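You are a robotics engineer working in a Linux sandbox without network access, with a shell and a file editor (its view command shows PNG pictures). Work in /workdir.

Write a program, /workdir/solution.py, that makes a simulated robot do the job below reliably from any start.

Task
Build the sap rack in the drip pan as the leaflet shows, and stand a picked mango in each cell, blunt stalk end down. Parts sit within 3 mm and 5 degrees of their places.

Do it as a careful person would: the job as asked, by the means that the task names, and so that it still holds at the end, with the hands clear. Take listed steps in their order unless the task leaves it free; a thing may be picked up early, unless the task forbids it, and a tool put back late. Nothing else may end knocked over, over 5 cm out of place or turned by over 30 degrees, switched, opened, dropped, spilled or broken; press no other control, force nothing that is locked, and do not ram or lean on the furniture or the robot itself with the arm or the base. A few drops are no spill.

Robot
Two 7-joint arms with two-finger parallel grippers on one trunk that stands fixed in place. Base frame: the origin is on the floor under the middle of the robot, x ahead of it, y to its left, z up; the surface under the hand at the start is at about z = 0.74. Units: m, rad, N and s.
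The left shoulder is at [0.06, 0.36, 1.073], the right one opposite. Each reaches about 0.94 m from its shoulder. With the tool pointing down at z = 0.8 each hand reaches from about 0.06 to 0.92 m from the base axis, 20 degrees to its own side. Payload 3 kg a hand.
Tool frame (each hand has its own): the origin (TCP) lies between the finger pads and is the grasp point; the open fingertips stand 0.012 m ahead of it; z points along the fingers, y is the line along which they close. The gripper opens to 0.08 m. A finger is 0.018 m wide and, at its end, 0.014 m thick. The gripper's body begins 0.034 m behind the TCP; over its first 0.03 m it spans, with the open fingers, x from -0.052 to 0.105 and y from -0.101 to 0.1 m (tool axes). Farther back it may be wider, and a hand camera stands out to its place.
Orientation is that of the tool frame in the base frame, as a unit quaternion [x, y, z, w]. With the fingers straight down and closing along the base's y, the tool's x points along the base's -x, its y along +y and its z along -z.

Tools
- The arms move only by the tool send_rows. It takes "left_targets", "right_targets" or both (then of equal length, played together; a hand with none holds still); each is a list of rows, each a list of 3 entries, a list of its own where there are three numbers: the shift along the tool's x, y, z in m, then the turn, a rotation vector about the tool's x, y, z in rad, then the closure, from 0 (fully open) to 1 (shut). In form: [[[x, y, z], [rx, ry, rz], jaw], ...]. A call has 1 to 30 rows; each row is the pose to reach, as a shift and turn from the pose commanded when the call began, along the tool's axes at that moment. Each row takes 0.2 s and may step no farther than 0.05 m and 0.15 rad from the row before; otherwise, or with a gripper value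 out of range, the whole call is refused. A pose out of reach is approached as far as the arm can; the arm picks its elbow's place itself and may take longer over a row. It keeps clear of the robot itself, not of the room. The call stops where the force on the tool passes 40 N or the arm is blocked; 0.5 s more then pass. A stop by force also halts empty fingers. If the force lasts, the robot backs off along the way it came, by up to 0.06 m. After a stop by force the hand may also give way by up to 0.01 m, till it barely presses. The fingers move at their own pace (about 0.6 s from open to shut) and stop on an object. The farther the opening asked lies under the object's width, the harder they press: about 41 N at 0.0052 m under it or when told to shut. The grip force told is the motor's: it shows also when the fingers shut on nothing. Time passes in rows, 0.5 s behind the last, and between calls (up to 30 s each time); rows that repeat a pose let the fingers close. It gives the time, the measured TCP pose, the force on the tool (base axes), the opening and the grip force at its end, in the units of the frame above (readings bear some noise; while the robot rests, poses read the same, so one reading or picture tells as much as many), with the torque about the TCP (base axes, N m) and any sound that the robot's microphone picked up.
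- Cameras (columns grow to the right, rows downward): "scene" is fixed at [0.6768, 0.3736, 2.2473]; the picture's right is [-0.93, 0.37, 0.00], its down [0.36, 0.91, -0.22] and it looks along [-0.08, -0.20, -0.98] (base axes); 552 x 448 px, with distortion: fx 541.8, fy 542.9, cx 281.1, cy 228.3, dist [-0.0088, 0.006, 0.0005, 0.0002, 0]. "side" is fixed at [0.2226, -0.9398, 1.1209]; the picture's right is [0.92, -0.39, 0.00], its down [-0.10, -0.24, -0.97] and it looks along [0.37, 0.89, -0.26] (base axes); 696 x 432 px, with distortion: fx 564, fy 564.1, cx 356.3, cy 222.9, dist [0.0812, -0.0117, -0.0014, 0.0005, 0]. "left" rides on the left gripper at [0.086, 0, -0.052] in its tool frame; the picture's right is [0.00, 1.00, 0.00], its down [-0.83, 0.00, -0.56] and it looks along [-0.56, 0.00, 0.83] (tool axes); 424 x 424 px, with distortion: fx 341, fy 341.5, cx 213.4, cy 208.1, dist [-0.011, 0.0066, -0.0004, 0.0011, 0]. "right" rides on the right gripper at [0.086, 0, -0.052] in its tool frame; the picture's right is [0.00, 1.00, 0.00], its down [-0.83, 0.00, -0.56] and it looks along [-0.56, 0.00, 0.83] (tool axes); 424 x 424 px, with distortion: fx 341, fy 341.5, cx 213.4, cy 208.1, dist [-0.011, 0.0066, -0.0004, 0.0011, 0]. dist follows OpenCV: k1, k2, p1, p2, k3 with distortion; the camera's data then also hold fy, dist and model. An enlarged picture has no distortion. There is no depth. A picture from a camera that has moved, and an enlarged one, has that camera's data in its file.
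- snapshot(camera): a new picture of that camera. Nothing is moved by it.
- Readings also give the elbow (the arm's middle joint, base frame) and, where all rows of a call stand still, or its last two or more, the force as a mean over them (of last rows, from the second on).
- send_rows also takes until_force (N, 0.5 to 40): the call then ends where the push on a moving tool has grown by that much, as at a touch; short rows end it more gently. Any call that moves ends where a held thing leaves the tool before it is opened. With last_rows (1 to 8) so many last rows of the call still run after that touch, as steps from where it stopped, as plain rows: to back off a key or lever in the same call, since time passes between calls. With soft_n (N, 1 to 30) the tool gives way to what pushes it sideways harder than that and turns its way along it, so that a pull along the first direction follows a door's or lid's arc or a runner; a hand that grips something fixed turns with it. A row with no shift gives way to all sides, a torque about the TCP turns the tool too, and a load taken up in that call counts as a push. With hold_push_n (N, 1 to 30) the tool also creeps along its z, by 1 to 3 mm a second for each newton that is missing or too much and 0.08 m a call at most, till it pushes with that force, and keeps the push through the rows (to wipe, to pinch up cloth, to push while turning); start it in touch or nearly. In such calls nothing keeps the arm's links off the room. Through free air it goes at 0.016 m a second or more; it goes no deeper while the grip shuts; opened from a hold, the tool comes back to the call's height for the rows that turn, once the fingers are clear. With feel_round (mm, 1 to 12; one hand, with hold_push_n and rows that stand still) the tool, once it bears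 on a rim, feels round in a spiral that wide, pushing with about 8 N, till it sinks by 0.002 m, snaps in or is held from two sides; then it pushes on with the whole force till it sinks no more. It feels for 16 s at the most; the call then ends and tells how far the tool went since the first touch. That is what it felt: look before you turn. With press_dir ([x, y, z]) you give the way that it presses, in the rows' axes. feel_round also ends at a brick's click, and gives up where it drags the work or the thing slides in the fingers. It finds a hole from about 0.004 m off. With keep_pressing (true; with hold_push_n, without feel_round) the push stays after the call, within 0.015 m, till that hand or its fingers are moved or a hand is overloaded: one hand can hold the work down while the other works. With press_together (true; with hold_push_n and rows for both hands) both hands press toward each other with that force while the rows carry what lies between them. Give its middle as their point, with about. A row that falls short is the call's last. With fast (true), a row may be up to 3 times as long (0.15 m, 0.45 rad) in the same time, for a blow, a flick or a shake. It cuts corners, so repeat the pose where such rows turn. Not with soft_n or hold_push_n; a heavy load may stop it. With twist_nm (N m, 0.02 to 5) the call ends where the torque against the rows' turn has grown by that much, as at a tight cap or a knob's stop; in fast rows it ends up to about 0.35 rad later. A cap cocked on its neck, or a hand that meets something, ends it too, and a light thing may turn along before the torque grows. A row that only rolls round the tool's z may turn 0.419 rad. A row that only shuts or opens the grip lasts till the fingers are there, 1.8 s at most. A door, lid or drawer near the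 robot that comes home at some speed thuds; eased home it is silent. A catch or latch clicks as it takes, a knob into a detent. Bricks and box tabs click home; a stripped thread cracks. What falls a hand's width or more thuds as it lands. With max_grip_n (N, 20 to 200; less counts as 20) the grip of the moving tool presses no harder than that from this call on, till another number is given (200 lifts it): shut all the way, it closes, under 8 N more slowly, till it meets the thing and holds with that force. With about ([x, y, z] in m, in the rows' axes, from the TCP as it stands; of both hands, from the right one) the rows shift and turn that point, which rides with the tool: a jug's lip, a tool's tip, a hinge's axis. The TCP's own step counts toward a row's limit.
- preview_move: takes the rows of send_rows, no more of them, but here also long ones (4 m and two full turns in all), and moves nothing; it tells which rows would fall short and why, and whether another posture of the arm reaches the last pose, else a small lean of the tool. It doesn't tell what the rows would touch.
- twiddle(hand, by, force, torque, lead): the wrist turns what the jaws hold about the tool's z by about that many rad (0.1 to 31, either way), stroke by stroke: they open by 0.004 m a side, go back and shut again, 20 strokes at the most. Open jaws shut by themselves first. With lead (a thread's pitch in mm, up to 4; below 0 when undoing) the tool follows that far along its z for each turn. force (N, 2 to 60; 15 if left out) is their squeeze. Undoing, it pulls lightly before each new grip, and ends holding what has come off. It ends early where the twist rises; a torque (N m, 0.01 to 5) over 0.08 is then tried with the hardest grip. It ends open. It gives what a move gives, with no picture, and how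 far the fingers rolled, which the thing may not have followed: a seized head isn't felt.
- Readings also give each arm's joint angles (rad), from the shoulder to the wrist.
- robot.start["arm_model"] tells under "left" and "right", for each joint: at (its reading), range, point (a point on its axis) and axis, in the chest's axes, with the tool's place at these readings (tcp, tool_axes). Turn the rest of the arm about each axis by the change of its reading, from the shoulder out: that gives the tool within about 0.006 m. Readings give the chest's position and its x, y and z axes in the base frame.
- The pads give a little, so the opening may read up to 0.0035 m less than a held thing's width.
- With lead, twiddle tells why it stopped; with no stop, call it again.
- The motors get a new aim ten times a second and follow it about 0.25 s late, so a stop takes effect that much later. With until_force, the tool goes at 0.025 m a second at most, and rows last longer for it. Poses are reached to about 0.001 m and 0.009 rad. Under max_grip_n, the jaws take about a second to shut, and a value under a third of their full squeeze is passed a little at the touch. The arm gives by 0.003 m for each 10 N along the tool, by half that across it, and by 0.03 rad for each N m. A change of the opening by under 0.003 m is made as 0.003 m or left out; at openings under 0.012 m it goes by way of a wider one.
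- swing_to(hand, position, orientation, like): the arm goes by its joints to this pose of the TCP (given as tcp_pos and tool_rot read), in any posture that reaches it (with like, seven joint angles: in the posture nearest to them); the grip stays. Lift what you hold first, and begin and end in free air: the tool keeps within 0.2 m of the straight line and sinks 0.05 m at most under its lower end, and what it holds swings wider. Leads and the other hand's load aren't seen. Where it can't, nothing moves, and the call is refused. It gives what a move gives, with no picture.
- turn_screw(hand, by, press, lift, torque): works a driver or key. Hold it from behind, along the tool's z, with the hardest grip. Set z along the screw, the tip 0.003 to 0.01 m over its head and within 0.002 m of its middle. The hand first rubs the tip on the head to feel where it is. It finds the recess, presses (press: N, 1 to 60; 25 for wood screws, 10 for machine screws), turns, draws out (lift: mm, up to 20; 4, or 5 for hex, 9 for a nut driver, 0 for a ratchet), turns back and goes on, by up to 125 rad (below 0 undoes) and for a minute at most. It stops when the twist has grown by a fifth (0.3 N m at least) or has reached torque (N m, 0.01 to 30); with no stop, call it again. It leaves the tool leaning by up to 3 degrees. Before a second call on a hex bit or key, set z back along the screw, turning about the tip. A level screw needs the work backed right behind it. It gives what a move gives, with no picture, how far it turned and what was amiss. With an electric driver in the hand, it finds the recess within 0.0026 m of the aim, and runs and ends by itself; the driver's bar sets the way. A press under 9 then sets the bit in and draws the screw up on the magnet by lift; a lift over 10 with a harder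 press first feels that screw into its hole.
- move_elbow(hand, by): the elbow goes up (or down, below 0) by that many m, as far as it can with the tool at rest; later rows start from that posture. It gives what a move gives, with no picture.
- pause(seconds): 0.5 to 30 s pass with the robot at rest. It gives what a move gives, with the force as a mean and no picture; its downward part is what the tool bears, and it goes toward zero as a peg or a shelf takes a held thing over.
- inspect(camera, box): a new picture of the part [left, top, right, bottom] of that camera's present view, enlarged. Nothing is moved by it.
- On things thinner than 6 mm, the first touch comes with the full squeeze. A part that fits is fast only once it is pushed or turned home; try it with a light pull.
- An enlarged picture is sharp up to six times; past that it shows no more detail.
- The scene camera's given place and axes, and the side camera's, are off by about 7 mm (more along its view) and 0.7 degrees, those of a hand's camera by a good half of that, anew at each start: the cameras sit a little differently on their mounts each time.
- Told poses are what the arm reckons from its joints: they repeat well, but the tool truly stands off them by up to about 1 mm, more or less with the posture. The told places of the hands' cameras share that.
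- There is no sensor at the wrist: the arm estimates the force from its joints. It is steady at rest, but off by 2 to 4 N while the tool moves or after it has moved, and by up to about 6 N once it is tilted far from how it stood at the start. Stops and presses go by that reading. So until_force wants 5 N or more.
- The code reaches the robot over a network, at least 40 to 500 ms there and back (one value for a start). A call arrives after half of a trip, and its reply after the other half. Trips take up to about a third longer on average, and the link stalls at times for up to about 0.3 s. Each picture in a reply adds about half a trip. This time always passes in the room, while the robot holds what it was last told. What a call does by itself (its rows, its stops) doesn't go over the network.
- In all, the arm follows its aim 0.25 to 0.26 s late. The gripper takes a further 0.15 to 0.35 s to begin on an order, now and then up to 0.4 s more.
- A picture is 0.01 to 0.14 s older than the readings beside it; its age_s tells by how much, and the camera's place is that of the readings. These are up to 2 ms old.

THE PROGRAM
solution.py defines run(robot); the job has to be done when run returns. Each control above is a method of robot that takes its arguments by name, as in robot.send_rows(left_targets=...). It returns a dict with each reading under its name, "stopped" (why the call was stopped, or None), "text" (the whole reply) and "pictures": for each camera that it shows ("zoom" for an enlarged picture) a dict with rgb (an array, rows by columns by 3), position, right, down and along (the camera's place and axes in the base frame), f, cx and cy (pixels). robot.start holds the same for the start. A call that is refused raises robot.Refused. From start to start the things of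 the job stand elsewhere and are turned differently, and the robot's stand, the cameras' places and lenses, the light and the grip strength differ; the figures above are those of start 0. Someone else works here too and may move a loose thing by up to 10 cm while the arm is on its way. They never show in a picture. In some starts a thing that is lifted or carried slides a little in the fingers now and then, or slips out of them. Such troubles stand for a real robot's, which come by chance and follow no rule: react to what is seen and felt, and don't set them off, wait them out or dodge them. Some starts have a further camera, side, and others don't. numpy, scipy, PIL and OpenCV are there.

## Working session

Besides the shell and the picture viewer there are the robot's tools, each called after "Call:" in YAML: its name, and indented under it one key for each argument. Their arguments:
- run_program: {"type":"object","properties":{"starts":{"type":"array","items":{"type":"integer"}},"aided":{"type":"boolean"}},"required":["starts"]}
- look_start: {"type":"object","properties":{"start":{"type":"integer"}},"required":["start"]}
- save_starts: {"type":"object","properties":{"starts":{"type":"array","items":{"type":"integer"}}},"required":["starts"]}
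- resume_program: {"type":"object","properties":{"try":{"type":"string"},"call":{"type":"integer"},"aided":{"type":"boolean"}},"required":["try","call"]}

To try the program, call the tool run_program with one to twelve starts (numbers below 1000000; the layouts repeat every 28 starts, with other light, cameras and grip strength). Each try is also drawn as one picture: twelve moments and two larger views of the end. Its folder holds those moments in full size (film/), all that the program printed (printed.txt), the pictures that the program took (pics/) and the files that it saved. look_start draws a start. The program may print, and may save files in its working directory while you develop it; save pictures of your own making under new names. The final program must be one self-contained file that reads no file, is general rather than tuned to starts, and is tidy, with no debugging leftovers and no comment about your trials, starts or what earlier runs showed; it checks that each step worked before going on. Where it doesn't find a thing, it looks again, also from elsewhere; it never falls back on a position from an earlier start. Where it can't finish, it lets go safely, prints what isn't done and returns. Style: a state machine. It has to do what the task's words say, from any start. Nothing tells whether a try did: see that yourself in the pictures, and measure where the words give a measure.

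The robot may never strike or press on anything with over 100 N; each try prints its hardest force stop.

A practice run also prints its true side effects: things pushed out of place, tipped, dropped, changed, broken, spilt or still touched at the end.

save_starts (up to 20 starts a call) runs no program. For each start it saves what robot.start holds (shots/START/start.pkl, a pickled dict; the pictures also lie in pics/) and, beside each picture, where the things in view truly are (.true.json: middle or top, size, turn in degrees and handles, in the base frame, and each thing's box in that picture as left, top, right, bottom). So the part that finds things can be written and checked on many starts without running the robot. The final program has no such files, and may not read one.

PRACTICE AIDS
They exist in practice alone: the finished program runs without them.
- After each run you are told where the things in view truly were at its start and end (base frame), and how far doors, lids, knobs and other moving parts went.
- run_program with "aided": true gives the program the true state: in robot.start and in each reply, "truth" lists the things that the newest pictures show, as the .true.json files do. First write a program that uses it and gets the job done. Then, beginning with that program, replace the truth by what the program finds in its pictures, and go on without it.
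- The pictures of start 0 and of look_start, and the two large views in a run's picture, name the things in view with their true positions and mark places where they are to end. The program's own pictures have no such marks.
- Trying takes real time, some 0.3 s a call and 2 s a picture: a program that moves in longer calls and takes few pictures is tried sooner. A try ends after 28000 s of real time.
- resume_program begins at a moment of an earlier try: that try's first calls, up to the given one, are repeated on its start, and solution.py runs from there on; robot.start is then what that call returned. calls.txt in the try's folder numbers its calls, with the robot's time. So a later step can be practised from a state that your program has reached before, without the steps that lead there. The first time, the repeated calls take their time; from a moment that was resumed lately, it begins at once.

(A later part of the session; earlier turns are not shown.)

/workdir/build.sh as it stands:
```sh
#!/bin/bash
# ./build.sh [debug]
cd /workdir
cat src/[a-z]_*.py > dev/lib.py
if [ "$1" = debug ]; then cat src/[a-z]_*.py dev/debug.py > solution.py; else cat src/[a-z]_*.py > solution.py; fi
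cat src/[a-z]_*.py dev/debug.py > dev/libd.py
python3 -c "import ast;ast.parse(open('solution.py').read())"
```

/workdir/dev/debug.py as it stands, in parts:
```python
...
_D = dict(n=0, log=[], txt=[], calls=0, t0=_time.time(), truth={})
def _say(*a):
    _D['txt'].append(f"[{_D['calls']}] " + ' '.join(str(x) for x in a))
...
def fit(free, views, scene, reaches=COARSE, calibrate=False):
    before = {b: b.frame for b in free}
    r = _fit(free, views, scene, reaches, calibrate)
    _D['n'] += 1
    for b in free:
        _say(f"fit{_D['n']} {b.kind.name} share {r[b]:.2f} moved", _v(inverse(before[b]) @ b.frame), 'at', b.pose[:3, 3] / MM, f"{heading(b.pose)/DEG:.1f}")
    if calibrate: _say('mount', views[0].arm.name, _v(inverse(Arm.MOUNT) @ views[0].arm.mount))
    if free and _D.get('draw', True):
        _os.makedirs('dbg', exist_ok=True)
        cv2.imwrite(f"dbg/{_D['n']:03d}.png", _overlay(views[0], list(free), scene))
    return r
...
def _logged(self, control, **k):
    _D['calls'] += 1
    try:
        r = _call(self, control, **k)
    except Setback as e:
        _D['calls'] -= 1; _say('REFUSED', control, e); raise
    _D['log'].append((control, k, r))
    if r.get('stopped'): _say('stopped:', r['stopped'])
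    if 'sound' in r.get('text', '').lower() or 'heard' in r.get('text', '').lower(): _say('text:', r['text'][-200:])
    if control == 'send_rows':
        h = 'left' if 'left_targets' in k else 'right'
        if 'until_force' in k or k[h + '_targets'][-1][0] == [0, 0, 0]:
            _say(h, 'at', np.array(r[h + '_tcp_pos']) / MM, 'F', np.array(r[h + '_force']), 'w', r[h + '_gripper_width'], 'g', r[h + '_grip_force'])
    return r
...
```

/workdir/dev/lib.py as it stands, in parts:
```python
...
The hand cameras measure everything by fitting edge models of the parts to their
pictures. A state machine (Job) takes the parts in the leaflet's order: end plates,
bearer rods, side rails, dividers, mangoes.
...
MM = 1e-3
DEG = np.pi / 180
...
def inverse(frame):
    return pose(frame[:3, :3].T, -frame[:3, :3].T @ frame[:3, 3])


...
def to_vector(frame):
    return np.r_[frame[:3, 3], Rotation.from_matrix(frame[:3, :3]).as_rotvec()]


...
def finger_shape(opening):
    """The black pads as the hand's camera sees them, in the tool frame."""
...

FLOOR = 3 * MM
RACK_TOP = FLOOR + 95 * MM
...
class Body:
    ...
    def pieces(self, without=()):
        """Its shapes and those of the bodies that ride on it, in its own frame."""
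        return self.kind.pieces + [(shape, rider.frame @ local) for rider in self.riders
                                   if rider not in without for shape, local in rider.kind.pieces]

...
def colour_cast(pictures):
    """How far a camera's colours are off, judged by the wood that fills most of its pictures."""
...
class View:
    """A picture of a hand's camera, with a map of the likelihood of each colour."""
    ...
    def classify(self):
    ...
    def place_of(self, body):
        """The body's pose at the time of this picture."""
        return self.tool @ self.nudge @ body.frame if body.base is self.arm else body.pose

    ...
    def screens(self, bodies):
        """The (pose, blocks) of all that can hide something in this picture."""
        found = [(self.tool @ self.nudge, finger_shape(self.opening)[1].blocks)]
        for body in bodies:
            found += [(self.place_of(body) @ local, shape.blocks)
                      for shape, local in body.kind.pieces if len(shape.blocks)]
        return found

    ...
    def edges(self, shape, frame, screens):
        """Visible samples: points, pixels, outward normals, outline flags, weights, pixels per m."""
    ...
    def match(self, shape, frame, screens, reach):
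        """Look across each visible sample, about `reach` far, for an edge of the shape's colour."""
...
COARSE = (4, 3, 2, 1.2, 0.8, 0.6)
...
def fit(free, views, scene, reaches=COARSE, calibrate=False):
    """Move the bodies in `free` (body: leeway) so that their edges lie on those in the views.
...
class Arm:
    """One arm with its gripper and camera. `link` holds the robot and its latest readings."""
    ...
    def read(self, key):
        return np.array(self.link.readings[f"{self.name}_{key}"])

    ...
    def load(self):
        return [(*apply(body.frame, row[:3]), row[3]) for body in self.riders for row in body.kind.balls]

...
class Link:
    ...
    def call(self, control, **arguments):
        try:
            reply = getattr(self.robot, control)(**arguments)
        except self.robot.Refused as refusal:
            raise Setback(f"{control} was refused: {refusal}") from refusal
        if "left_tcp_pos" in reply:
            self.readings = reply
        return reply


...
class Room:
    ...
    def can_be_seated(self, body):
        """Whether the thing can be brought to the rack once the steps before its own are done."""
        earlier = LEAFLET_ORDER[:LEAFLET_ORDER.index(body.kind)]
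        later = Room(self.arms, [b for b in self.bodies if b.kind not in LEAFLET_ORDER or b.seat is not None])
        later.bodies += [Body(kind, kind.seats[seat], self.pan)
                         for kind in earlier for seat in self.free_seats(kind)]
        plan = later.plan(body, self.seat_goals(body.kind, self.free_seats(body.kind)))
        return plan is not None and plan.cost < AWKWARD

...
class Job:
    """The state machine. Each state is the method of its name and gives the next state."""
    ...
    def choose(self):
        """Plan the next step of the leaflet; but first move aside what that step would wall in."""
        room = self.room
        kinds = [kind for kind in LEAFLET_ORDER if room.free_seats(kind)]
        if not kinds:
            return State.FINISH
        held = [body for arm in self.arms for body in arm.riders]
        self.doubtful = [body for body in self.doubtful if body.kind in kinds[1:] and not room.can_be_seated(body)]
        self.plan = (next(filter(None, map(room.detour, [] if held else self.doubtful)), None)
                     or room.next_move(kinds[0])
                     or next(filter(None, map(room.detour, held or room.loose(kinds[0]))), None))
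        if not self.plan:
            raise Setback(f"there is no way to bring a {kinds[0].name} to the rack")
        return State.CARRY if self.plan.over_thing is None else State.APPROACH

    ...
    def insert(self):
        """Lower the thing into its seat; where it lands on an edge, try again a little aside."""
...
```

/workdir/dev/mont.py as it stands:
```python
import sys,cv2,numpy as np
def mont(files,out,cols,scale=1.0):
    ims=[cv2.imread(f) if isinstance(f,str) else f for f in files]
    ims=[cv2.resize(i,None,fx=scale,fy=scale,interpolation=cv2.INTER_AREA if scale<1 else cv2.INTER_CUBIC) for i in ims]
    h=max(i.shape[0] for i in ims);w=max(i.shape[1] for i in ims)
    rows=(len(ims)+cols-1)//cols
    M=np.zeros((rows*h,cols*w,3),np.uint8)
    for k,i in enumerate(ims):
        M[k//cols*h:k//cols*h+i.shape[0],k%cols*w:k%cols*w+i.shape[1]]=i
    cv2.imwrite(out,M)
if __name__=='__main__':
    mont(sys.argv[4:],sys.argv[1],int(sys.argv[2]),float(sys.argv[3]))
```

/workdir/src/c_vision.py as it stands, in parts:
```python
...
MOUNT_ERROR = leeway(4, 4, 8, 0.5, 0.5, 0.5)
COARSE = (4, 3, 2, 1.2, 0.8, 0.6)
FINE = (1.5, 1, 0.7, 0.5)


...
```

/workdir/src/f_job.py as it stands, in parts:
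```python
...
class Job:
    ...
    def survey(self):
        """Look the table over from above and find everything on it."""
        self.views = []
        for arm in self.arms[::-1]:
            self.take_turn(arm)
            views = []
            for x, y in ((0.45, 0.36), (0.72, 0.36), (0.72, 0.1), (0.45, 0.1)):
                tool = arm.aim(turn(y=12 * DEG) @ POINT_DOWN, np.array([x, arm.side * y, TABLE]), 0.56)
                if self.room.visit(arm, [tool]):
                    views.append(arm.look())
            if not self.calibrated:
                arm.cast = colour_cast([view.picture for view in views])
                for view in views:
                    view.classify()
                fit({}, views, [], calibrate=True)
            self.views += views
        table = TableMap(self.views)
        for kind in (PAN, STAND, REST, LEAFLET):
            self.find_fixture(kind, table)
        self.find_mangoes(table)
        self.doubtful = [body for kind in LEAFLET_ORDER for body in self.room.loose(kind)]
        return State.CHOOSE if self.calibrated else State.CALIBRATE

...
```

Call:
run_program:
  starts: [0]
  aided: true

```text
start 0: the program ran to its end; ended at 132 s after 78 calls; force stops 0; side effects: sap end is still touched; picture: runs/006_start0/film.png
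truly, at the start (base frame, m): drip pan middle [0.527, 0.002, 0.753], turned 78.0 degrees; end plate middle [0.5, -0.352, 0.795], turned 35.0 degrees; end plate middle [0.524, -0.387, 0.795], turned 35.0 degrees; cell divider middle [0.428, -0.249, 0.766], turned 35.0 degrees; cell divider middle [0.452, -0.283, 0.766], turned 35.0 degrees; cell divider middle [0.476, -0.318, 0.766], turned 35.0 degrees; bearer rod middle [0.566, 0.362, 0.761], turned -88.0 degrees; side rail middle [0.65, 0.365, 0.766], turned -88.0 degrees; bearer rod middle [0.608, 0.363, 0.761], turned -88.0 degrees; side rail middle [0.692, 0.367, 0.766], turned -88.0 degrees; picked mango middle [0.695, -0.232, 0.763], turned 1.0 degrees; picked mango middle [0.677, -0.324, 0.763], turned -5.0 degrees; picked mango middle [0.732, -0.422, 0.763], turned 17.0 degrees; picked mango middle [0.688, 0.05, 0.763], turned -91.0 degrees; rail rest middle [0.629, 0.364, 0.751], turned -88.0 degrees; plate stand middle [0.476, -0.318, 0.75], turned -55.0 degrees
truly, at the end (base frame, m): drip pan middle [0.527, 0.002, 0.753], turned 78.0 degrees; end plate middle [0.5, -0.352, 0.795], turned 35.0 degrees; end plate middle [0.3, -0.55, 1.102], turned 0.0 degrees; cell divider middle [0.428, -0.249, 0.766], turned 35.0 degrees; cell divider middle [0.452, -0.283, 0.766], turned 35.0 degrees; cell divider middle [0.476, -0.318, 0.766], turned 35.0 degrees; bearer rod middle [0.566, 0.362, 0.761], turned -88.0 degrees; side rail middle [0.65, 0.365, 0.766], turned -88.0 degrees; bearer rod middle [0.608, 0.363, 0.761], turned -88.0 degrees; side rail middle [0.692, 0.367, 0.766], turned -88.0 degrees; picked mango middle [0.695, -0.232, 0.763], turned 1.0 degrees; picked mango middle [0.677, -0.324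, 0.763], turned -5.0 degrees; picked mango middle [0.732, -0.422, 0.763], turned 17.0 degrees; picked mango middle [0.688, 0.05, 0.763], turned -91.0 degrees
insert: the end plate does not go into its place
```

```bash
cd /workdir; cut -c1-170 runs/006_start0/debug.txt | grep -v "mango share" ; cat dev/o1.txt | sed 's/there is no way to bring a/NO/; s/ to the rack//; s/\/0 / /g; s/ro[d][01][lr]:[01]\.. //g; s/rai[01][lr]:0\.. //g; s/div[012][lr]:0\.. //g'
```

```text
[0] == survey cpu 0s real 0s
[9] mount left [-1.43  0.16 -2.88  0.03 -0.12 -0.13]
[18] mount right [-0.22 -0.76 -0.77 -0.02  0.09  0.18]
[18] fit3 drip pan share 0.69 moved [-1.04  1.32 -0.19  0.02  0.02  0.08] at [529.49   1.26 739.81] 78.1
[18] fit4 drip pan share 0.68 moved [-1.08  1.26 -0.19  0.02  0.02  0.23] at [529.54   1.21 739.81] 78.0
[18] fit5 drip pan share 0.41 moved [ 0.63 -2.48 -0.14  0.    0.02 -1.06] at [524.55   2.23 739.86] 79.8
[18] fit6 plate stand share 0.82 moved [-1.76  1.    0.1  -0.04 -0.02  1.28] at [ 477.98 -319.15  740.1 ] 34.9
[18] fit7 plate stand share 0.32 moved [ 1.54 -0.95 -0.03  0.03  0.    1.15] at [ 430.19 -250.07  739.97] -145.2
[18] fit8 plate stand share 0.82 moved [ 2.47  1.65  0.11 -0.04 -0.02 -2.67] at [ 477.95 -319.18  740.11] 35.0
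[18] fit9 rail rest share 0.78 moved [ 1.12  1.29 -0.78 -0.02  0.01 -0.38] at [631.35 360.95 739.22] -87.4
[18] fit10 rail rest share 0.66 moved [-3.76 -1.28 -0.77 -0.04 -0.03 -0.51] at [631.52 359.68 739.23] -87.5
[18] fit11 rail rest share 0.22 moved [ 0.17  0.48 -0.59 -0.03 -0.01 -0.47] at [630.49 379.86 739.41] -87.5
[18] fit12 leaflet share 0.64 moved [ 0.19  1.34  0.01  0.   -0.    0.01] at [835.31 -13.33 740.01] -96.0
[18] fit13 leaflet share 0.51 moved [-0.97  2.3  -0.03  0.   -0.    0.02] at [836.39  -3.28 739.97] -96.0
[18] fit14 leaflet share 0.55 moved [-1.86  1.03  0.03  0.   -0.01  0.  ] at [835.22 -14.26 740.03] -96.0
[18]    drip pan [529.49   1.26 739.81] 78.1 up 1.0
[18]    plate stand [ 477.95 -319.18  740.11] 35.0 up 1.0
[18]    rail rest [631.35 360.95 739.22] -87.4 up 1.0
[18]    leaflet [835.31 -13.33 740.01] -96.0 up 1.0
[18]    mango [ 679.12 -325.6   763.46] -5.6 up 1.0
[18]    mango [ 734.75 -423.78  763.62] 16.6 up 1.0
[18]    mango [688.4   48.5  763.58] -91.0 up 1.0
[18]    mango [ 696.87 -233.11  763.16] 1.4 up 1.0
[18] == calibrate cpu 11s real 18s
[24] fit31 plate stand share 0.84 moved [-0.24 -0.28  0.62  0.01  0.01  0.22] at [ 475.9  -317.55  740.73] 35.2
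[24] mount right [-0.37 -0.38 -0.82  0.21  0.15  0.17]
[24] fit32 plate stand share 0.83 moved [ 0.01  0.    0.13  0.02 -0.01  0.03] at [ 475.91 -317.54  740.86] 35.2
[24] fit32 drip pan share 0.47 moved [ 0.81  1.31  0.18  0.    0.09 -0.15] at [528.38   2.32 739.98] 77.9
[24] mount right [-0.59 -0.38 -0.92  0.21  0.24  0.12]
[31] fit33 rail rest share 0.58 moved [-1.69 -1.13 -0.68  0.09 -0.01 -0.3 ] at [632.15 362.59 738.55] -87.7
[31] mount left [-0.04  0.01 -6.25  0.05 -0.14  0.04]
[31] fit34 rail rest share 0.73 moved [-1.93 -2.05  0.39  0.07 -0.03 -0.16] at [630.02 364.43 738.93] -87.8
[31] fit34 drip pan share 0.60 moved [-0.21  2.08  0.45 -0.   -0.06  0.01] at [526.31   2.56 740.44] 77.9
[31] mount left [ 1.38 -1.14 -8.18  0.04 -0.11  0.16]
[31]    drip pan [526.31   2.56 740.44] 77.9 up 1.0
[31]    plate stand [ 475.91 -317.54  740.86] 35.2 up 1.0
[31]    rail rest [630.02 364.43 738.93] -87.8 up 1.0
[31]    leaflet [835.31 -13.33 740.01] -96.0 up 1.0
[31]    mango [ 679.12 -325.6   763.46] -5.6 up 1.0
[31]    mango [ 734.75 -423.78  763.62] 16.6 up 1.0
[31]    mango [688.4   48.5  763.58] -91.0 up 1.0
[31]    mango [ 696.87 -233.11  763.16] 1.4 up 1.0
[31] == choose cpu 14s real 29s
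[31] plan right end plate seat 1 cost 0.4 grip [ 0.  0. 84.  0. -0.  0.] [ 0.65  0.59  0.17  1.53 -0.11  1.03 -2.08]
[31] == approach cpu 18s real 32s
[34] right at [ 300.3 -549.8 1140.5] F [-1.2  0.2 -1.9] w 0.0146 g 0.1
[37] fit35 plate stand share 0.83 moved [-0.11 -0.2  -0.18  0.06  0.04 -0.1 ] at [ 475.93 -317.77  740.69] 35.1
[37] fit36 end plate share 0.90 moved [-0.2  -0.05  0.08 -0.03  0.06 -0.05] at [ 524.15 -386.62  748.69] 35.1
[39] fit37 plate stand share 0.86 moved [ 0.02  0.1   0.2  -0.    0.01  0.01] at [ 475.89 -317.67  740.89] 35.2
[39] fit38 end plate share 1.00 moved [-0.09  0.03  0.15  0.02 -0.01  0.01] at [ 524.03 -386.54  749.05] 35.1
[39] == grasp cpu 18s real 36s
[43] right at [ 524.7 -386.3  834.1] F [ 0.3 -1.6  0.5] w 0.0146 g 0.0
[44] right at [ 524.9 -386.5  832.8] F [ 0.6 -1.6  0.7] w 0.0045 g 40.6
[45] right at [ 523.7 -387.1  858.9] F [ 0.9 -0.9 -2.1] w 0.0045 g 41.0
[46] == carry cpu 18s real 39s
[49] fit39 end plate share 0.98 moved [-0.61 -0.   -0.01  0.1   0.04 -0.01] at [555.26 137.21 872.89] 167.8
[49] fit40 drip pan share 0.61 moved [-0.26 -0.77  0.22  0.01 -0.03  0.08] at [527.01   2.15 740.65] 78.0
[49] == insert cpu 18s real 44s
[51] fit41 end plate share 1.00 moved [-0.28  0.02  0.21  0.01  0.01  0.02] at [555.73 136.74 775.59] 167.8
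[51] fit42 drip pan share 0.87 moved [-0.07  0.07  0.03  0.01 -0.02  0.1 ] at [526.93   2.09 740.68] 78.1
[55] right at [555.  137.  829.8] F [ 0.9 -0.1  4.8] w 0.0045 g 41.0
[60] stopped: stopped in row 7 (right hand): the force on the tool changed by as much as was asked; the commanded pose now lies on the row's line, as far along as the too
[60] right at [554.3 137.6 846.1] F [ 0.2 -1.3 -1.2] w 0.0045 g 40.8
[65] stopped: stopped in row 12 (right hand): the force on the tool changed by as much as was asked; the commanded pose now lies on the row's line, as far along as the to
[65] right at [556.1 137.1 829.6] F [-0.5 -0.3  1.3] w 0.0045 g 40.4
[70] stopped: stopped in row 7 (right hand): the force on the tool changed by as much as was asked; the commanded pose now lies on the row's line, as far along as the too
[70] right at [553.  138.1 846.8] F [-0.7 -1.   0.5] w 0.0045 g 41.0
[75] stopped: stopped in row 6 (right hand): the force on the tool changed by as much as was asked; the commanded pose now lies on the row's line, as far along as the too
[75] right at [556.9 137.6 847. ] F [ 0.  -0.5 -0.3] w 0.0044 g 41.5
[76] SETBACK the end plate does not go into its place
[76] == recover cpu 18s real 58s
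[76] == finish cpu 18s real 58s
1 12s pla0r:0.5 pla1r:0.3 divNoner:8.1/24 man0r:3.0/85 man1r:2.3/64 man2r:3.5/70 manNonel:10.1/11 man3r:1.2/64
2 20s manNonel:7.1/16 pla1r:0.4 pla0r:0.5 man3r:2.0/70 man2l:2.4/64 man1r:4.4/42 man0r:2.7/85
3 20s pla0l:0.7 pla1r:3.6 man0r:1.6/70 man1l:1.7/42 man2l:2.3/64 man3r:2.7/85
4 22s pla0r:0.8 pla1r:1.8 man0r:1.2/80 man1l:2.4/42 man2r:4.0/70 man3r:2.4/85
```

```bash
cd /workdir && python3 - <<'E'
import sys; sys.path.insert(0,'dev')
from lib import *
import pickle
np.set_printoptions(precision=2,suppress=True,linewidth=200)
m=pickle.load(open('dev/mounts.pkl','rb'))
for k,T in m.items():
    v=to_vector(inverse(Arm.MOUNT)@T); print(k,v[:3]/MM,v[3:]/DEG)
from mont import mont
mont([f'runs/006_start0/dbg/{n:03d}.png' for n in (32,34,35,38,39,40,41,42)],'dev/m.png',4,1.0)
E
```

```text
(0, 'left') [-0.89 45.07 84.21] [ 26.75  26.66 -87.02]
(0, 'right') [-0.17 42.22 90.94] [ 27.12  26.56 -87.05]
(1, 'left') [ 0.12 49.46 85.02] [ 26.9   26.61 -87.36]
(1, 'right') [-3.36 42.42 96.23] [ 27.06  26.67 -87.31]
(2, 'left') [ 1.17 41.4  92.1 ] [ 26.68  27.16 -87.2 ]
(2, 'right') [-1.38 44.45 89.17] [ 27.16  27.24 -87.36]
(3, 'left') [ 3.78 44.71 84.48] [ 27.05  26.66 -86.99]
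(3, 'right') [ 0.8  40.01 97.71] [ 27.29  26.79 -87.32]
(4, 'left') [ 2.06 44.95 87.4 ] [ 26.79  27.01 -86.82]
(4, 'right') [-1.16 43.77 92.02] [ 26.72  26.51 -87.33]
```

View /workdir/dev/m.png

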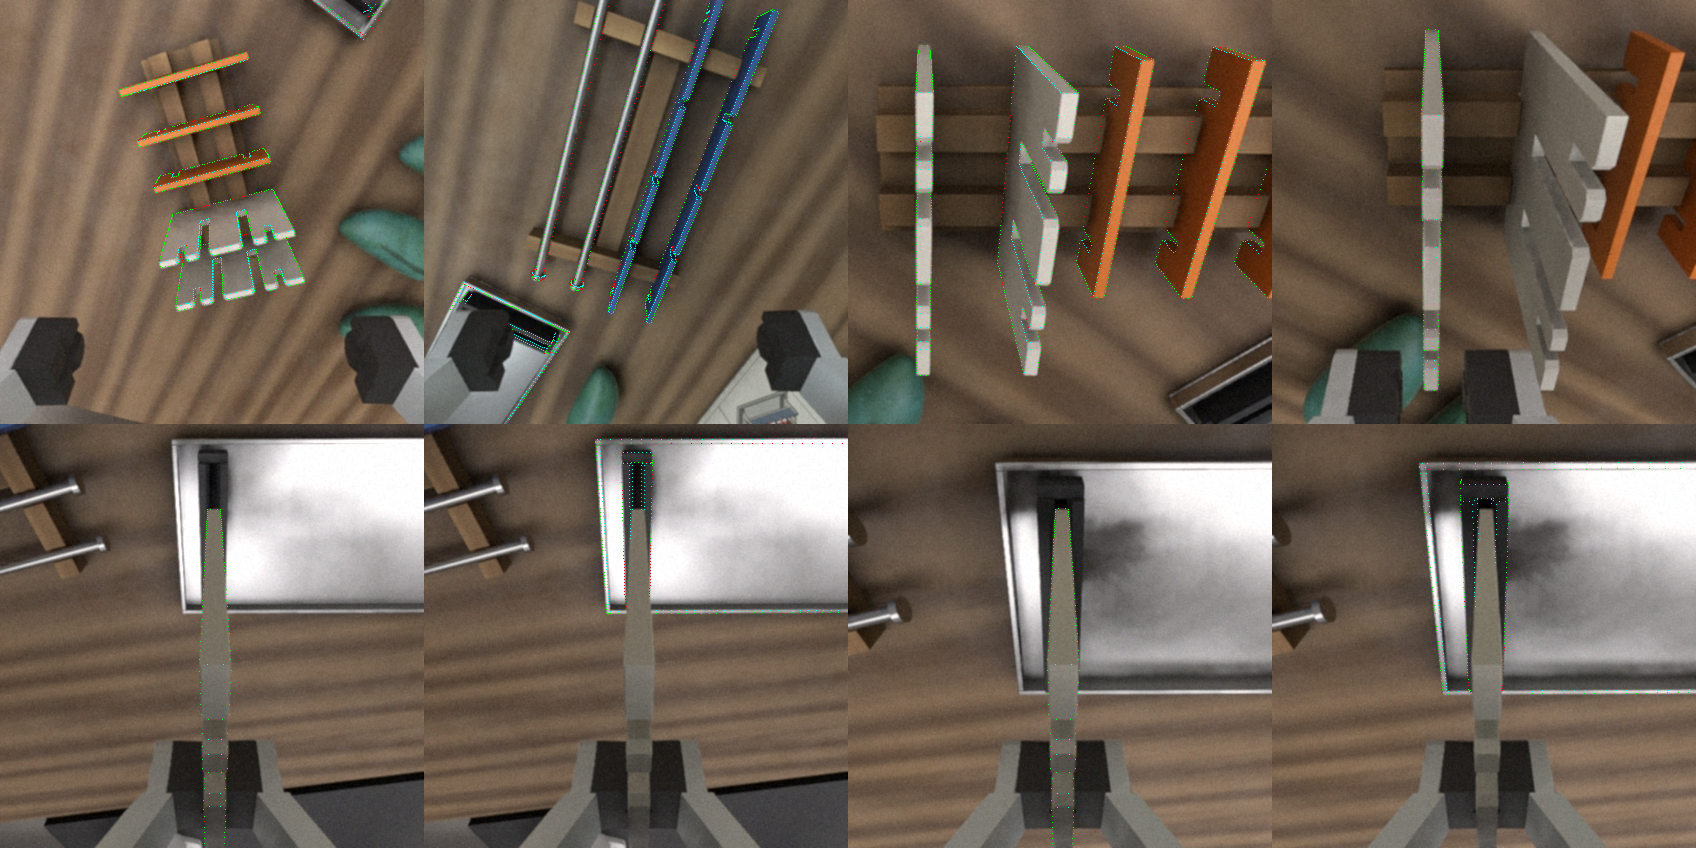

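```bash
cd /workdir && sed -i 's/^FLOOR = 3 \* MM/FLOOR = 5 * MM/' src/b_shapes.py && cat > dev/rep.py <<'E'
# offline: rebuild Views from a run's log
import sys; sys.path.insert(0,'/workdir/dev')
from lib import *
import pickle
from mont import mont
np.set_printoptions(precision=2,suppress=True,linewidth=200)
def v6(T):
    v=to_vector(T); return np.r_[v[:3]/MM,v[3:]/DEG]
class R: pass
def load(run):
    st,log=pickle.load(open(f'runs/{run}/log.pkl','rb'))
    r=R(); r.start=st; job=Job(r); link=job.arms[0].link; arms={a.name:a for a in job.arms}; views={}
    for i,(c,k,rep) in enumerate(log,1):
        if 'left_tcp_pos' in rep: link.readings=rep
        if c=='inspect' and k['camera'] in arms: views[i]=View(next(iter(rep['pictures'].values())),arms[k['camera']])
    return job,views,log
class Replay:
    """A robot that gives the logged replies in order."""
    class Refused(Exception): pass
    def __init__(s,run):
        s.start,s.log=pickle.load(open(f'runs/{run}/log.pkl','rb')); s.i=0
    def __getattr__(s,name):
        def f(**k):
            while s.log[s.i][0]!=name and name=='inspect':
                s.i+=1
            if s.log[s.i][0]!=name: return next(r for c,_,r in s.log[s.i::-1] if 'left_tcp_pos' in r and c!='inspect')
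            s.i+=1; return s.log[s.i-1][2]
        return f
def overlay(view,bodies,scene=(),fingers=False,scale=2):
    im=cv2.resize(np.ascontiguousarray(view.picture['rgb'][...,::-1]),None,fx=scale,fy=scale,interpolation=cv2.INTER_CUBIC)
    scene=list(scene)+[b for body in bodies for b in [body]+body.riders if b not in scene]
    sc=view.screens(scene)
    items=[(sh,view.place_of(b)@l,sc) for b in bodies for sh,l in b.pieces(without=bodies)]
    if fingers: items.append((finger_shape(view.opening)[0],view.tool@view.nudge,[]))
    for shape,fr,sc in items:
        e=view.edges(shape,fr,sc); m=view.match(shape,fr,sc,0.6*MM)
        if m is None: continue
        for p,o,g in zip(e[1],e[3],m.confirmed):
            cv2.circle(im,tuple(int(round(x)) for x in (p+0.5)*scale-0.5),1 if scale>1 else 0,((0,255,0) if g else (0,0,255)) if o else (255,255,0),-1)
    return im
E
./build.sh debug; python3 - <<'E'
import sys; sys.path.insert(0,'dev')
from rep import *
m=pickle.load(open('dev/mounts.pkl','rb'))
for k,T in m.items(): print(k,v6(T))
job,views,log=load('006_start0')
print({k:v.arm.name for k,v in views.items()})
for arm in job.arms:
    vs=[v for k,v in views.items() if k<=18 and v.arm is arm]
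    arm.cast=colour_cast([v.picture for v in vs]); [v.classify() for v in views.values()]
    for reaches in (COARSE,(12,9,6,4,3,2,1.2,.8),(12,12,9,9,6,6,4,3,2,1.2,.8)):
        arm.mount=Arm.MOUNT; fit({},vs,[],reaches,calibrate=True); print(arm.name,v6(inverse(Arm.MOUNT)@arm.mount))
E
cat dev/o1.txt | sed 's/there is no way to bring a/NO/; s/ to the rack//; s/\/0 / /g; s/ro[d][01][lr]:[01]\.. //g; s/rai[01][lr]:0\.. //g; s/div[012][lr]:0\.. //g'
```

```text
(0, 'left') [ 1.4  -0.89 -7.69  0.03 -0.1   0.09]
(0, 'right') [-0.04 -0.17 -0.51  0.33  0.07  0.11]
(1, 'left') [-2.69  0.12 -9.48  0.25 -0.07 -0.21]
(1, 'right') [-3.17 -3.36  3.75  0.31  0.08 -0.17]
(2, 'left') [-0.01  1.17  0.9  -0.24  0.16 -0.23]
(2, 'right') [-0.89 -1.38 -3.23  0.06  0.5  -0.37]
(3, 'left') [ 1.54  3.78 -7.26  0.21  0.09  0.14]
(3, 'right') [-2.02  0.8   6.32  0.38  0.3  -0.19]
(4, 'left') [-0.3   2.06 -4.98 -0.19  0.16  0.17]
(4, 'right') [-1.93 -1.16 -0.49  0.19 -0.24 -0.16]
{3: 'left', 5: 'left', 7: 'left', 9: 'left', 12: 'right', 14: 'right', 16: 'right', 18: 'right', 20: 'right', 22: 'right', 24: 'right', 27: 'left', 29: 'left', 31: 'left', 37: 'right', 39: 'right', 49: 'right', 51: 'right'}
right [-0.22 -0.76 -0.77 -0.02  0.09  0.18]
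right [-0.23 -0.76 -0.77 -0.02  0.09  0.19]
right [-0.23 -0.76 -0.77 -0.02  0.09  0.19]
left [-1.43  0.16 -2.88  0.03 -0.12 -0.13]
left [ 1.06 -1.32 -8.21 -0.04 -0.03  0.02]
left [ 1.06 -1.32 -8.21 -0.04 -0.03  0.02]
1 12s pla0r:0.5 pla1r:0.3 divNoner:8.1/24 man0r:3.0/85 man1r:2.3/64 man2r:3.5/70 manNonel:10.1/11 man3r:1.2/64
2 20s manNonel:7.1/16 pla1r:0.4 pla0r:0.5 man3r:2.0/70 man2l:2.4/64 man1r:4.4/42 man0r:2.7/85
3 20s pla0l:0.7 pla1r:3.6 man0r:1.6/70 man1l:1.7/42 man2l:2.3/64 man3r:2.7/85
4 22s pla0r:0.8 pla1r:1.8 man0r:1.2/80 man1l:2.4/42 man2r:4.0/70 man3r:2.4/85
5 17s pla0r:0.3 pla1r:0.6 man0r:1.8/64 man1r:4.0/80 man2r:4.3/80 man3l:6.6/85
6 11s pla0r:0.5 pla1r:0.3 rai0l:1.0 man0r:1.4/64 man1r:4.9/42 man2r:3.5/70 NO mango
7 23s pla0r:0.5 pla1r:1.6 man0r:1.2/70 man1r:2.3/64 man2r:2.5/64 man3l:2.7/70
```

```bash
cd /workdir && python3 - <<'E'
p='src/c_vision.py'; s=open(p).read()
s=s.replace("COARSE = (4, 3, 2, 1.2, 0.8, 0.6)\n","COARSE = (4, 3, 2, 1.2, 0.8, 0.6)\nROUGH = (15, 12, 9, 6) + COARSE\n")
open(p,'w').write(s)
p='src/f_job.py'; s=open(p).read()
s=s.replace("fit({}, views, [], calibrate=True)","fit({}, views, [], ROUGH, calibrate=True)")
open(p,'w').write(s)
p='dev/debug.py'; s=open(p).read()
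s=s.replace("""    for b in free:
        _say(""","""    for b in (free if _D.get('draw', True) else ()):
        _say(""").replace("_say('stopped:', r['stopped'])","_say('stopped:', r['stopped'][:110])")
open(p,'w').write(s)
E
./build.sh debug
```

```text
(no output)
```

Call:
run_program:
  starts: [0]
  aided: true

```text
start 0: the program ran to its end; ended at 202 s after 118 calls; force stops 0; side effects: sap mango broken; picture: runs/007_start0/film.png
truly, at the start (base frame, m): drip pan middle [0.527, 0.002, 0.753], turned 78.0 degrees; end plate middle [0.5, -0.352, 0.795], turned 35.0 degrees; end plate middle [0.524, -0.387, 0.795], turned 35.0 degrees; cell divider middle [0.428, -0.249, 0.766], turned 35.0 degrees; cell divider middle [0.452, -0.283, 0.766], turned 35.0 degrees; cell divider middle [0.476, -0.318, 0.766], turned 35.0 degrees; bearer rod middle [0.566, 0.362, 0.761], turned -88.0 degrees; side rail middle [0.65, 0.365, 0.766], turned -88.0 degrees; bearer rod middle [0.608, 0.363, 0.761], turned -88.0 degrees; side rail middle [0.692, 0.367, 0.766], turned -88.0 degrees; picked mango middle [0.695, -0.232, 0.763], turned 1.0 degrees; picked mango middle [0.677, -0.324, 0.763], turned -5.0 degrees; picked mango middle [0.732, -0.422, 0.763], turned 17.0 degrees; picked mango middle [0.688, 0.05, 0.763], turned -91.0 degrees; rail rest middle [0.629, 0.364, 0.751], turned -88.0 degrees; plate stand middle [0.476, -0.318, 0.75], turned -55.0 degrees
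truly, at the end (base frame, m): drip pan middle [0.527, 0.002, 0.753], turned 78.0 degrees; end plate middle [0.499, -0.133, 0.792], turned -12.0 degrees; end plate middle [0.554, 0.137, 0.792], turned 168.0 degrees; cell divider middle [0.428, -0.249, 0.766], turned 35.0 degrees; cell divider middle [0.452, -0.283, 0.766], turned 35.0 degrees; cell divider middle [0.476, -0.318, 0.766], turned 35.0 degrees; bearer rod middle [0.566, 0.362, 0.761], turned -88.0 degrees; side rail middle [0.65, 0.365, 0.766], turned -88.0 degrees; bearer rod middle [0.608, 0.363, 0.761], turned -88.0 degrees; side rail middle [0.692, 0.367, 0.766], turned -88.0 degrees; picked mango middle [0.695, -0.232, 0.763], turned 1.0 degrees; picked mango middle [0.677, -0.324, 0.763], turned -5.0 degrees; picked mango middle [0.732, -0.422, 0.763], turned 17.0 degrees; picked mango middle [0.334, 0.175, 0.758], turned -39.0 degrees
unsure in hand
unsure rack
unsure in hand
unsure rack
approach: the rail rest is not where it was
```

```bash
cd /workdir && cut -c1-170 runs/007_start0/debug.txt | sed -n '20,200p' | grep -v "^\[[0-9]*\]    "
```

```text
[31] fit34 rail rest share 0.78 moved [ 0.05  0.06 -0.08  0.05 -0.03 -0.05] at [629.39 364.18 739.55] -87.8
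[31] fit34 drip pan share 0.50 moved [-1.18  0.8   0.09  0.02 -0.01  0.26] at [527.57   1.65 740.37] 78.0
[31] mount left [ 1.36 -1.21 -8.27  0.02 -0.15  0.06]
[31] == choose cpu 19s real 34s
[31] plan right mango seat None cost 2.5 grip [ -22.      0.4     0.     15.17    0.79 -173.36] [ 1.    0.49  0.2   1.89 -0.52  0.83 -1.28]
[31] == approach cpu 24s real 39s
[34] right at [ 299.9 -550.2 1140. ] F [-0.3  0.2 -0.2] w 0.066 g 0.1
[38] fit35 mango share 0.98 moved [-0.76 -0.56  0.5   0.05 -0.62 -1.33] at [686.84  50.36 763.86] -91.3
[40] fit36 mango share 1.00 moved [-0.05  0.4   0.73 -0.56 -0.15  0.09] at [687.24  50.5  764.58] -91.2
[40] == grasp cpu 24s real 43s
[44] right at [688.   71.9 761.7] F [ 0.1 -0.1  0.5] w 0.066 g 0.0
[45] right at [688.5  72.6 761.6] F [ 0.  -1.6 -0.5] w 0.0351 g 38.8
[46] right at [688.1  71.1 787. ] F [ 0.1 -0.2 -2.4] w 0.0321 g 35.3
[47] == carry cpu 24s real 46s
[50] fit37 mango share 0.05 moved [ 0.61  0.02 -1.38  0.81  6.29  0.48] at [350.73 199.45 892.14] -24.0
[50] fit38 drip pan share 0.00 moved [0. 0. 0. 0. 0. 0.] at [527.57   1.65 740.37] 78.0
[50] == insert cpu 24s real 48s
[52] fit39 mango share 0.06 moved [ 0.66  0.32 -1.69  1.72  5.14  1.78] at [350.57 200.05 838.07] -22.9
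[52] fit40 drip pan share 0.00 moved [0. 0. 0. 0. 0. 0.] at [527.57   1.65 740.37] 78.0
[56] stopped: stopped in row 30 (right hand): the force on the tool changed by as much as was asked; the commanded pose now 
[56] right at [328.  210.1 761.5] F [ 0.7 -0.2  0.2] w 0.0319 g 34.2
[56] == release cpu 25s real 53s
[57] right at [327.9 210.  761.5] F [ 0.  -0.6  0.6] w 0.042 g 0.0
[58] right at [329.2 210.1 801.6] F [-0.5 -0.5 -2. ] w 0.0419 g 0.1
[59] == check cpu 25s real 55s
[60] fit41 mango share 0.18 moved [ 1.43 -0.52 -1.08 -0.25 -2.28  3.62] at [349.74 198.78 764.6 ] -20.4
[60] == choose cpu 25s real 55s
[60] plan right end plate seat 1 cost 0.4 grip [ 0.  0. 84.  0. -0.  0.] [ 0.65  0.59  0.17  1.53 -0.11  1.04 -2.09]
[60] == approach cpu 27s real 58s
[61] right at [329.  210.6 891.5] F [-0.6 -0.3 -1.4] w 0.0149 g 0.1
[64] fit42 plate stand share 0.84 moved [-0.7  -0.4   0.16  0.05  0.06  0.13] at [ 475.2  -317.75  740.92] 35.3
[64] fit43 end plate share 1.00 moved [-0.13 -0.04  0.09 -0.03  0.04 -0.03] at [ 523.68 -386.43  748.76] 35.3
[66] fit44 plate stand share 0.85 moved [ 0.58 -0.04 -0.15 -0.05 -0.11 -0.06] at [ 475.7  -317.45  740.77] 35.2
[66] fit45 end plate share 1.00 moved [-0.16  0.    0.11  0.01  0.02  0.01] at [ 523.96 -386.27  748.8 ] 35.2
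[66] == grasp cpu 28s real 61s
[70] right at [ 524.3 -387.6  832.1] F [ 0.8 -0.3  0.3] w 0.0149 g 0.1
[71] right at [ 524.2 -387.6  832. ] F [ 0.7 -0.4  0.3] w 0.0045 g 40.9
[72] right at [ 523.8 -385.7  858. ] F [ 0.  -0.8 -2. ] w 0.0045 g 40.8
[73] == carry cpu 28s real 64s
[76] fit46 end plate share 0.62 moved [ 0.48  0.04  0.97  0.16  0.06 -0.02] at [555.15 136.69 876.48] 167.9
[76] fit47 drip pan share 0.73 moved [ 0.14  0.6   0.24  0.01 -0.03 -0.1 ] at [527.01   1.91 740.61] 77.9
[76] == insert cpu 28s real 66s
[78] fit48 end plate share 1.00 moved [-0.34  0.03  0.19  0.03  0.06  0.  ] at [556.73 137.11 776.87] 167.9
[78] fit49 drip pan share 0.85 moved [ 0.32  0.38  0.08 -0.   -0.03  0.16] at [526.71   2.31 740.69] 78.1
[82] right at [555.3 136.4 828.7] F [-0.3  1.2  0.4] w 0.0045 g 40.8
[82] == release cpu 28s real 70s
[83] right at [555.5 136.4 827.6] F [ 0.   0.8 -1.4] w 0.0145 g 0.1
[84] right at [555.3 136.3 868.3] F [ 0.  -1.2 -1.7] w 0.0145 g 0.1
[85] == check cpu 28s real 71s
[86] fit50 end plate share 0.96 moved [-0.63  0.43  0.07  0.56  0.52  0.15] at [555.62 136.82 745.94] 168.1
[86] == choose cpu 28s real 71s
[86] plan right end plate seat 0 cost 0.3 grip [ 0.  0. 84.  0. -0.  0.] [ 0.36 -0.    0.12  2.39  0.    0.76  0.68]
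[86] == approach cpu 29s real 72s
[87] right at [555.1 136.4 958.2] F [-1.1 -0.2 -1.7] w 0.0145 g 0.0
[90] fit51 plate stand share 0.84 moved [-1.03  0.19 -0.04  0.01  0.05 -0.06] at [ 474.75 -317.88  740.73] 35.2
[90] fit52 end plate share 0.90 moved [-0.04 -0.07  0.04 -0.05  0.01 -0.01] at [ 498.97 -352.31  748.68] 35.2
[92] fit53 plate stand share 0.85 moved [ 0.94 -0.77 -0.08  0.02  0.04 -0.01] at [ 475.97 -317.97  740.65] 35.2
[92] fit54 end plate share 0.77 moved [-0.18 -0.03  0.1  -0.02  0.06 -0.04] at [ 500.06 -352.52  748.68] 35.1
[92] == grasp cpu 29s real 74s
[96] right at [ 499.4 -353.1  832.7] F [-0.9 -0.2 -1.3] w 0.0145 g 0.1
[97] right at [ 499.3 -353.2  832.8] F [-0.8 -0.1 -1.3] w 0.0044 g 40.8
[98] right at [ 500.4 -352.   857.6] F [ 0.1  0.1 -2. ] w 0.0045 g 40.7
[99] == carry cpu 29s real 77s
[102] fit55 end plate share 0.97 moved [ 1.31  0.05  0.38  0.16 -0.17  0.06] at [ 499.87 -133.39  876.68] -12.0
[102] fit56 drip pan share 0.84 moved [0.14 0.94 0.09 0.   0.01 0.01] at [525.82   2.64 740.78] 78.1
[102] == insert cpu 29s real 79s
[104] fit57 end plate share 1.00 moved [-0.2   0.05  0.11  0.02  0.03  0.05] at [ 496.84 -131.76  776.69] -11.9
[104] fit58 drip pan share 0.90 moved [-0.23 -0.67 -0.11 -0.   -0.01  0.03] at [526.43   2.27 740.68] 78.1
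[108] right at [ 497.5 -132.4  829.1] F [-0.2 -1.8  0.2] w 0.0045 g 41.5
[108] == release cpu 30s real 82s
[109] right at [ 497.4 -132.5  828.7] F [-0.3 -1.2  0.3] w 0.0145 g 0.1
[110] right at [ 498.  -132.7  868.1] F [ 0.2 -0.4 -1.1] w 0.0145 g 0.0
[111] == check cpu 30s real 83s
[112] fit59 end plate share 0.75 moved [-1.02  0.37  0.52  0.1   0.42  0.04] at [ 497.34 -132.09  746.11] -11.9
[112] == choose cpu 30s real 84s
[112] plan left bearer rod seat 0 cost 0.3 grip [ 0.   0.   2.5  0.  -0.   0. ] [ 0.49  0.36  0.16  2.01 -0.08  0.78 -1.08]
[112] == approach cpu 30s real 84s
[114] left at [ 299.6  550.  1140. ] F [-0.5 -0.2 -0.2] w 0.0183 g 0.1
[117] fit60 rail rest share 0.53 moved [-0.3   0.41 -0.19 -0.02 -0.   -0.09] at [629.79 364.5  739.36] -87.9
[117] SETBACK the rail rest is not where it was
[117] == recover cpu 30s real 87s
[117] == finish cpu 30s real 87s
```

View /workdir/runs/007_start0/film.png

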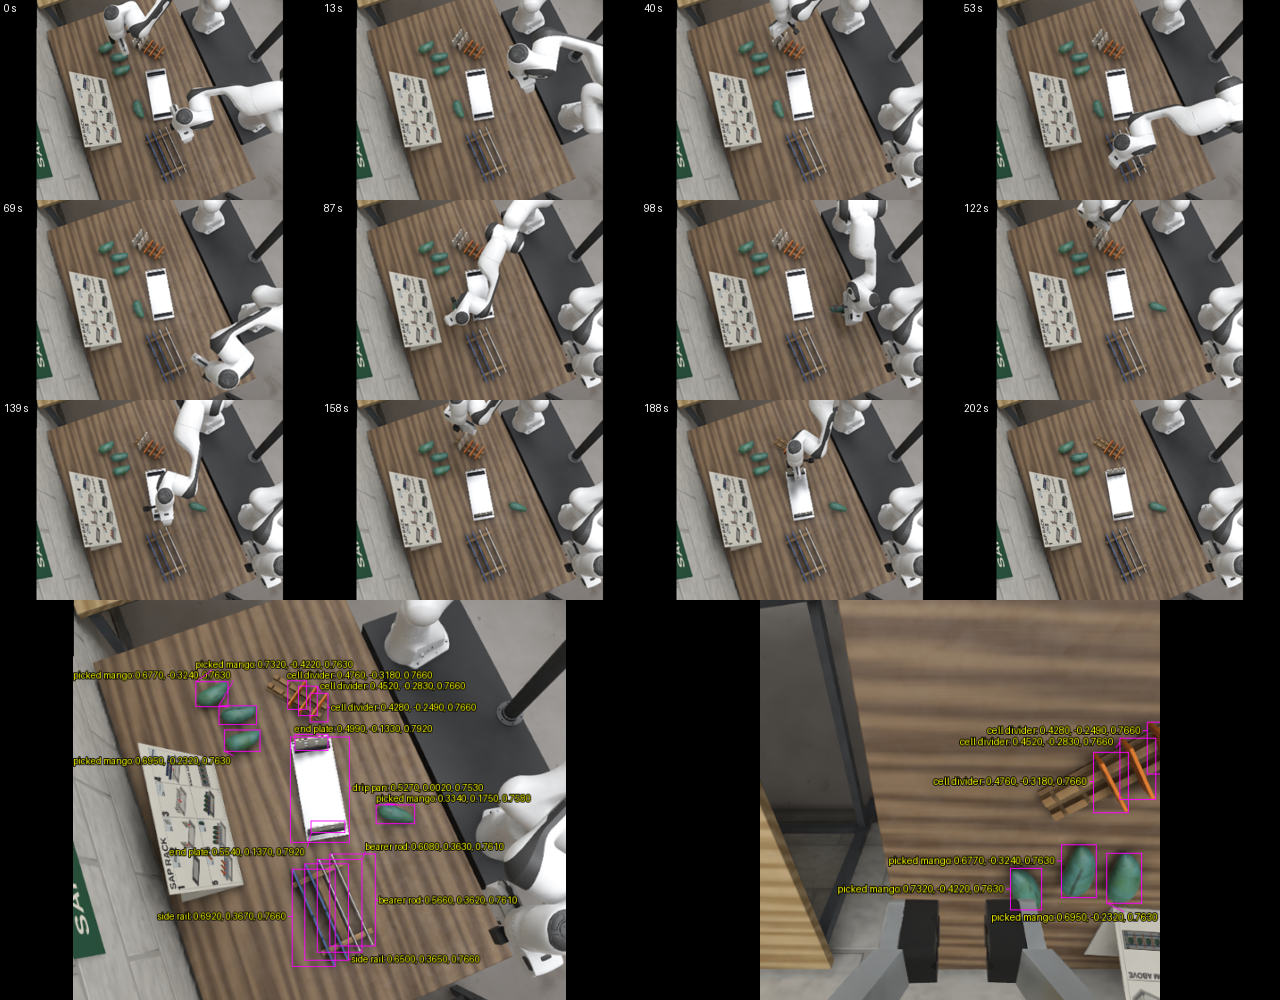

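```bash
cd /workdir
cat > solution.py <<'E'
import numpy as np
def run(robot):
    def go(dz,w,**k):
        r=robot.send_rows(right_targets=[[[0,0,dz*i/3],[0,0,0],1-w/0.08] for i in (1,2,3)],**k)
        print(round(w*1000,1),r['right_gripper_width'],r['right_grip_force'],r['right_force'],r['stopped'])
        return r
    go(0,0.0,max_grip_n=20)
    go(0,0.0)
    go(-0.04,0.0)
    r=robot.pause(seconds=10); print(r['right_gripper_width'],r['right_grip_force'],r['right_force'])
    robot.snapshot(camera='right')
    go(0.04,0.0)
    go(0,0.066)
    go(-0.06,0.066)
    robot.snapshot(camera='right')
E
```

```text
(no output)
```

Call:
resume_program:
  try: "007_start0"
  call: 44

```text
start 0: the program ran to its end; ended at 108 s after 9 calls; force stops 0; side effects: none; picture: runs/008_start0/film.png
truly, at the start (base frame, m): drip pan middle [0.527, 0.002, 0.753], turned 78.0 degrees; end plate middle [0.5, -0.352, 0.795], turned 35.0 degrees; end plate middle [0.524, -0.387, 0.795], turned 35.0 degrees; cell divider middle [0.428, -0.249, 0.766], turned 35.0 degrees; cell divider middle [0.452, -0.283, 0.766], turned 35.0 degrees; cell divider middle [0.476, -0.318, 0.766], turned 35.0 degrees; bearer rod middle [0.566, 0.362, 0.761], turned -88.0 degrees; side rail middle [0.65, 0.365, 0.766], turned -88.0 degrees; bearer rod middle [0.608, 0.363, 0.761], turned -88.0 degrees; side rail middle [0.692, 0.367, 0.766], turned -88.0 degrees; picked mango middle [0.695, -0.232, 0.763], turned 1.0 degrees; picked mango middle [0.677, -0.324, 0.763], turned -5.0 degrees; picked mango middle [0.732, -0.422, 0.763], turned 17.0 degrees; picked mango middle [0.688, 0.05, 0.763], turned -91.0 degrees; rail rest middle [0.629, 0.364, 0.751], turned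 -88.0 degrees; plate stand middle [0.476, -0.318, 0.75], turned -55.0 degrees
truly, at the end (base frame, m): drip pan middle [0.527, 0.002, 0.753], turned 78.0 degrees; end plate middle [0.5, -0.352, 0.795], turned 35.0 degrees; end plate middle [0.524, -0.387, 0.795], turned 35.0 degrees; cell divider middle [0.428, -0.249, 0.766], turned 35.0 degrees; cell divider middle [0.452, -0.283, 0.766], turned 35.0 degrees; cell divider middle [0.476, -0.318, 0.766], turned 35.0 degrees; bearer rod middle [0.566, 0.362, 0.761], turned -88.0 degrees; side rail middle [0.65, 0.365, 0.766], turned -88.0 degrees; bearer rod middle [0.608, 0.363, 0.761], turned -88.0 degrees; side rail middle [0.692, 0.367, 0.766], turned -88.0 degrees; picked mango middle [0.695, -0.232, 0.763], turned 1.0 degrees; picked mango middle [0.677, -0.324, 0.763], turned -5.0 degrees; picked mango middle [0.732, -0.422, 0.763], turned 17.0 degrees; picked mango middle [0.69, 0.05, 0.763], turned -92.0 degrees; leaflet middle [0.928, -0.02, 0.873], turned -96.0 degrees; rail rest middle [0.629, 0.364, 0.751], turned -88.0 degrees
0.0 0.0463 17.7 [0.0, -0.3, 0.1] None
0.0 0.0462 16.9 [0.0, -0.4, 0.2] None
0.0 0.0462 17.0 [0.4, -1.3, -2.6] None
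0.0462 17.4 [0.2, -1.0, -2.7]
0.0 0.0462 16.9 [-1.5, -0.1, -2.7] None
66.0 0.0662 0.1 [-1.2, -0.2, -2.0] None
66.0 0.0662 0.0 [0.6, -1.0, -0.7] None
```

```bash
cd /workdir && python3 - <<'E'
import sys; sys.path.insert(0,'dev')
from rep import *
job,views,log=load('007_start0')
v=views[117]; v.arm.cast=colour_cast([views[k].picture for k in (3,5,7,9)]); v.classify()
im=cv2.imread('runs/007_start0/dbg/060.png')
g=cv2.cvtColor((v.maps['grey']*255).astype(np.uint8),cv2.COLOR_GRAY2BGR)
mont([im,g,cv2.imread('runs/007_start0/dbg/046.png'),cv2.imread('runs/007_start0/dbg/059.png')],'dev/m.png',2,1.8)
E
```

```text
(no output)
```

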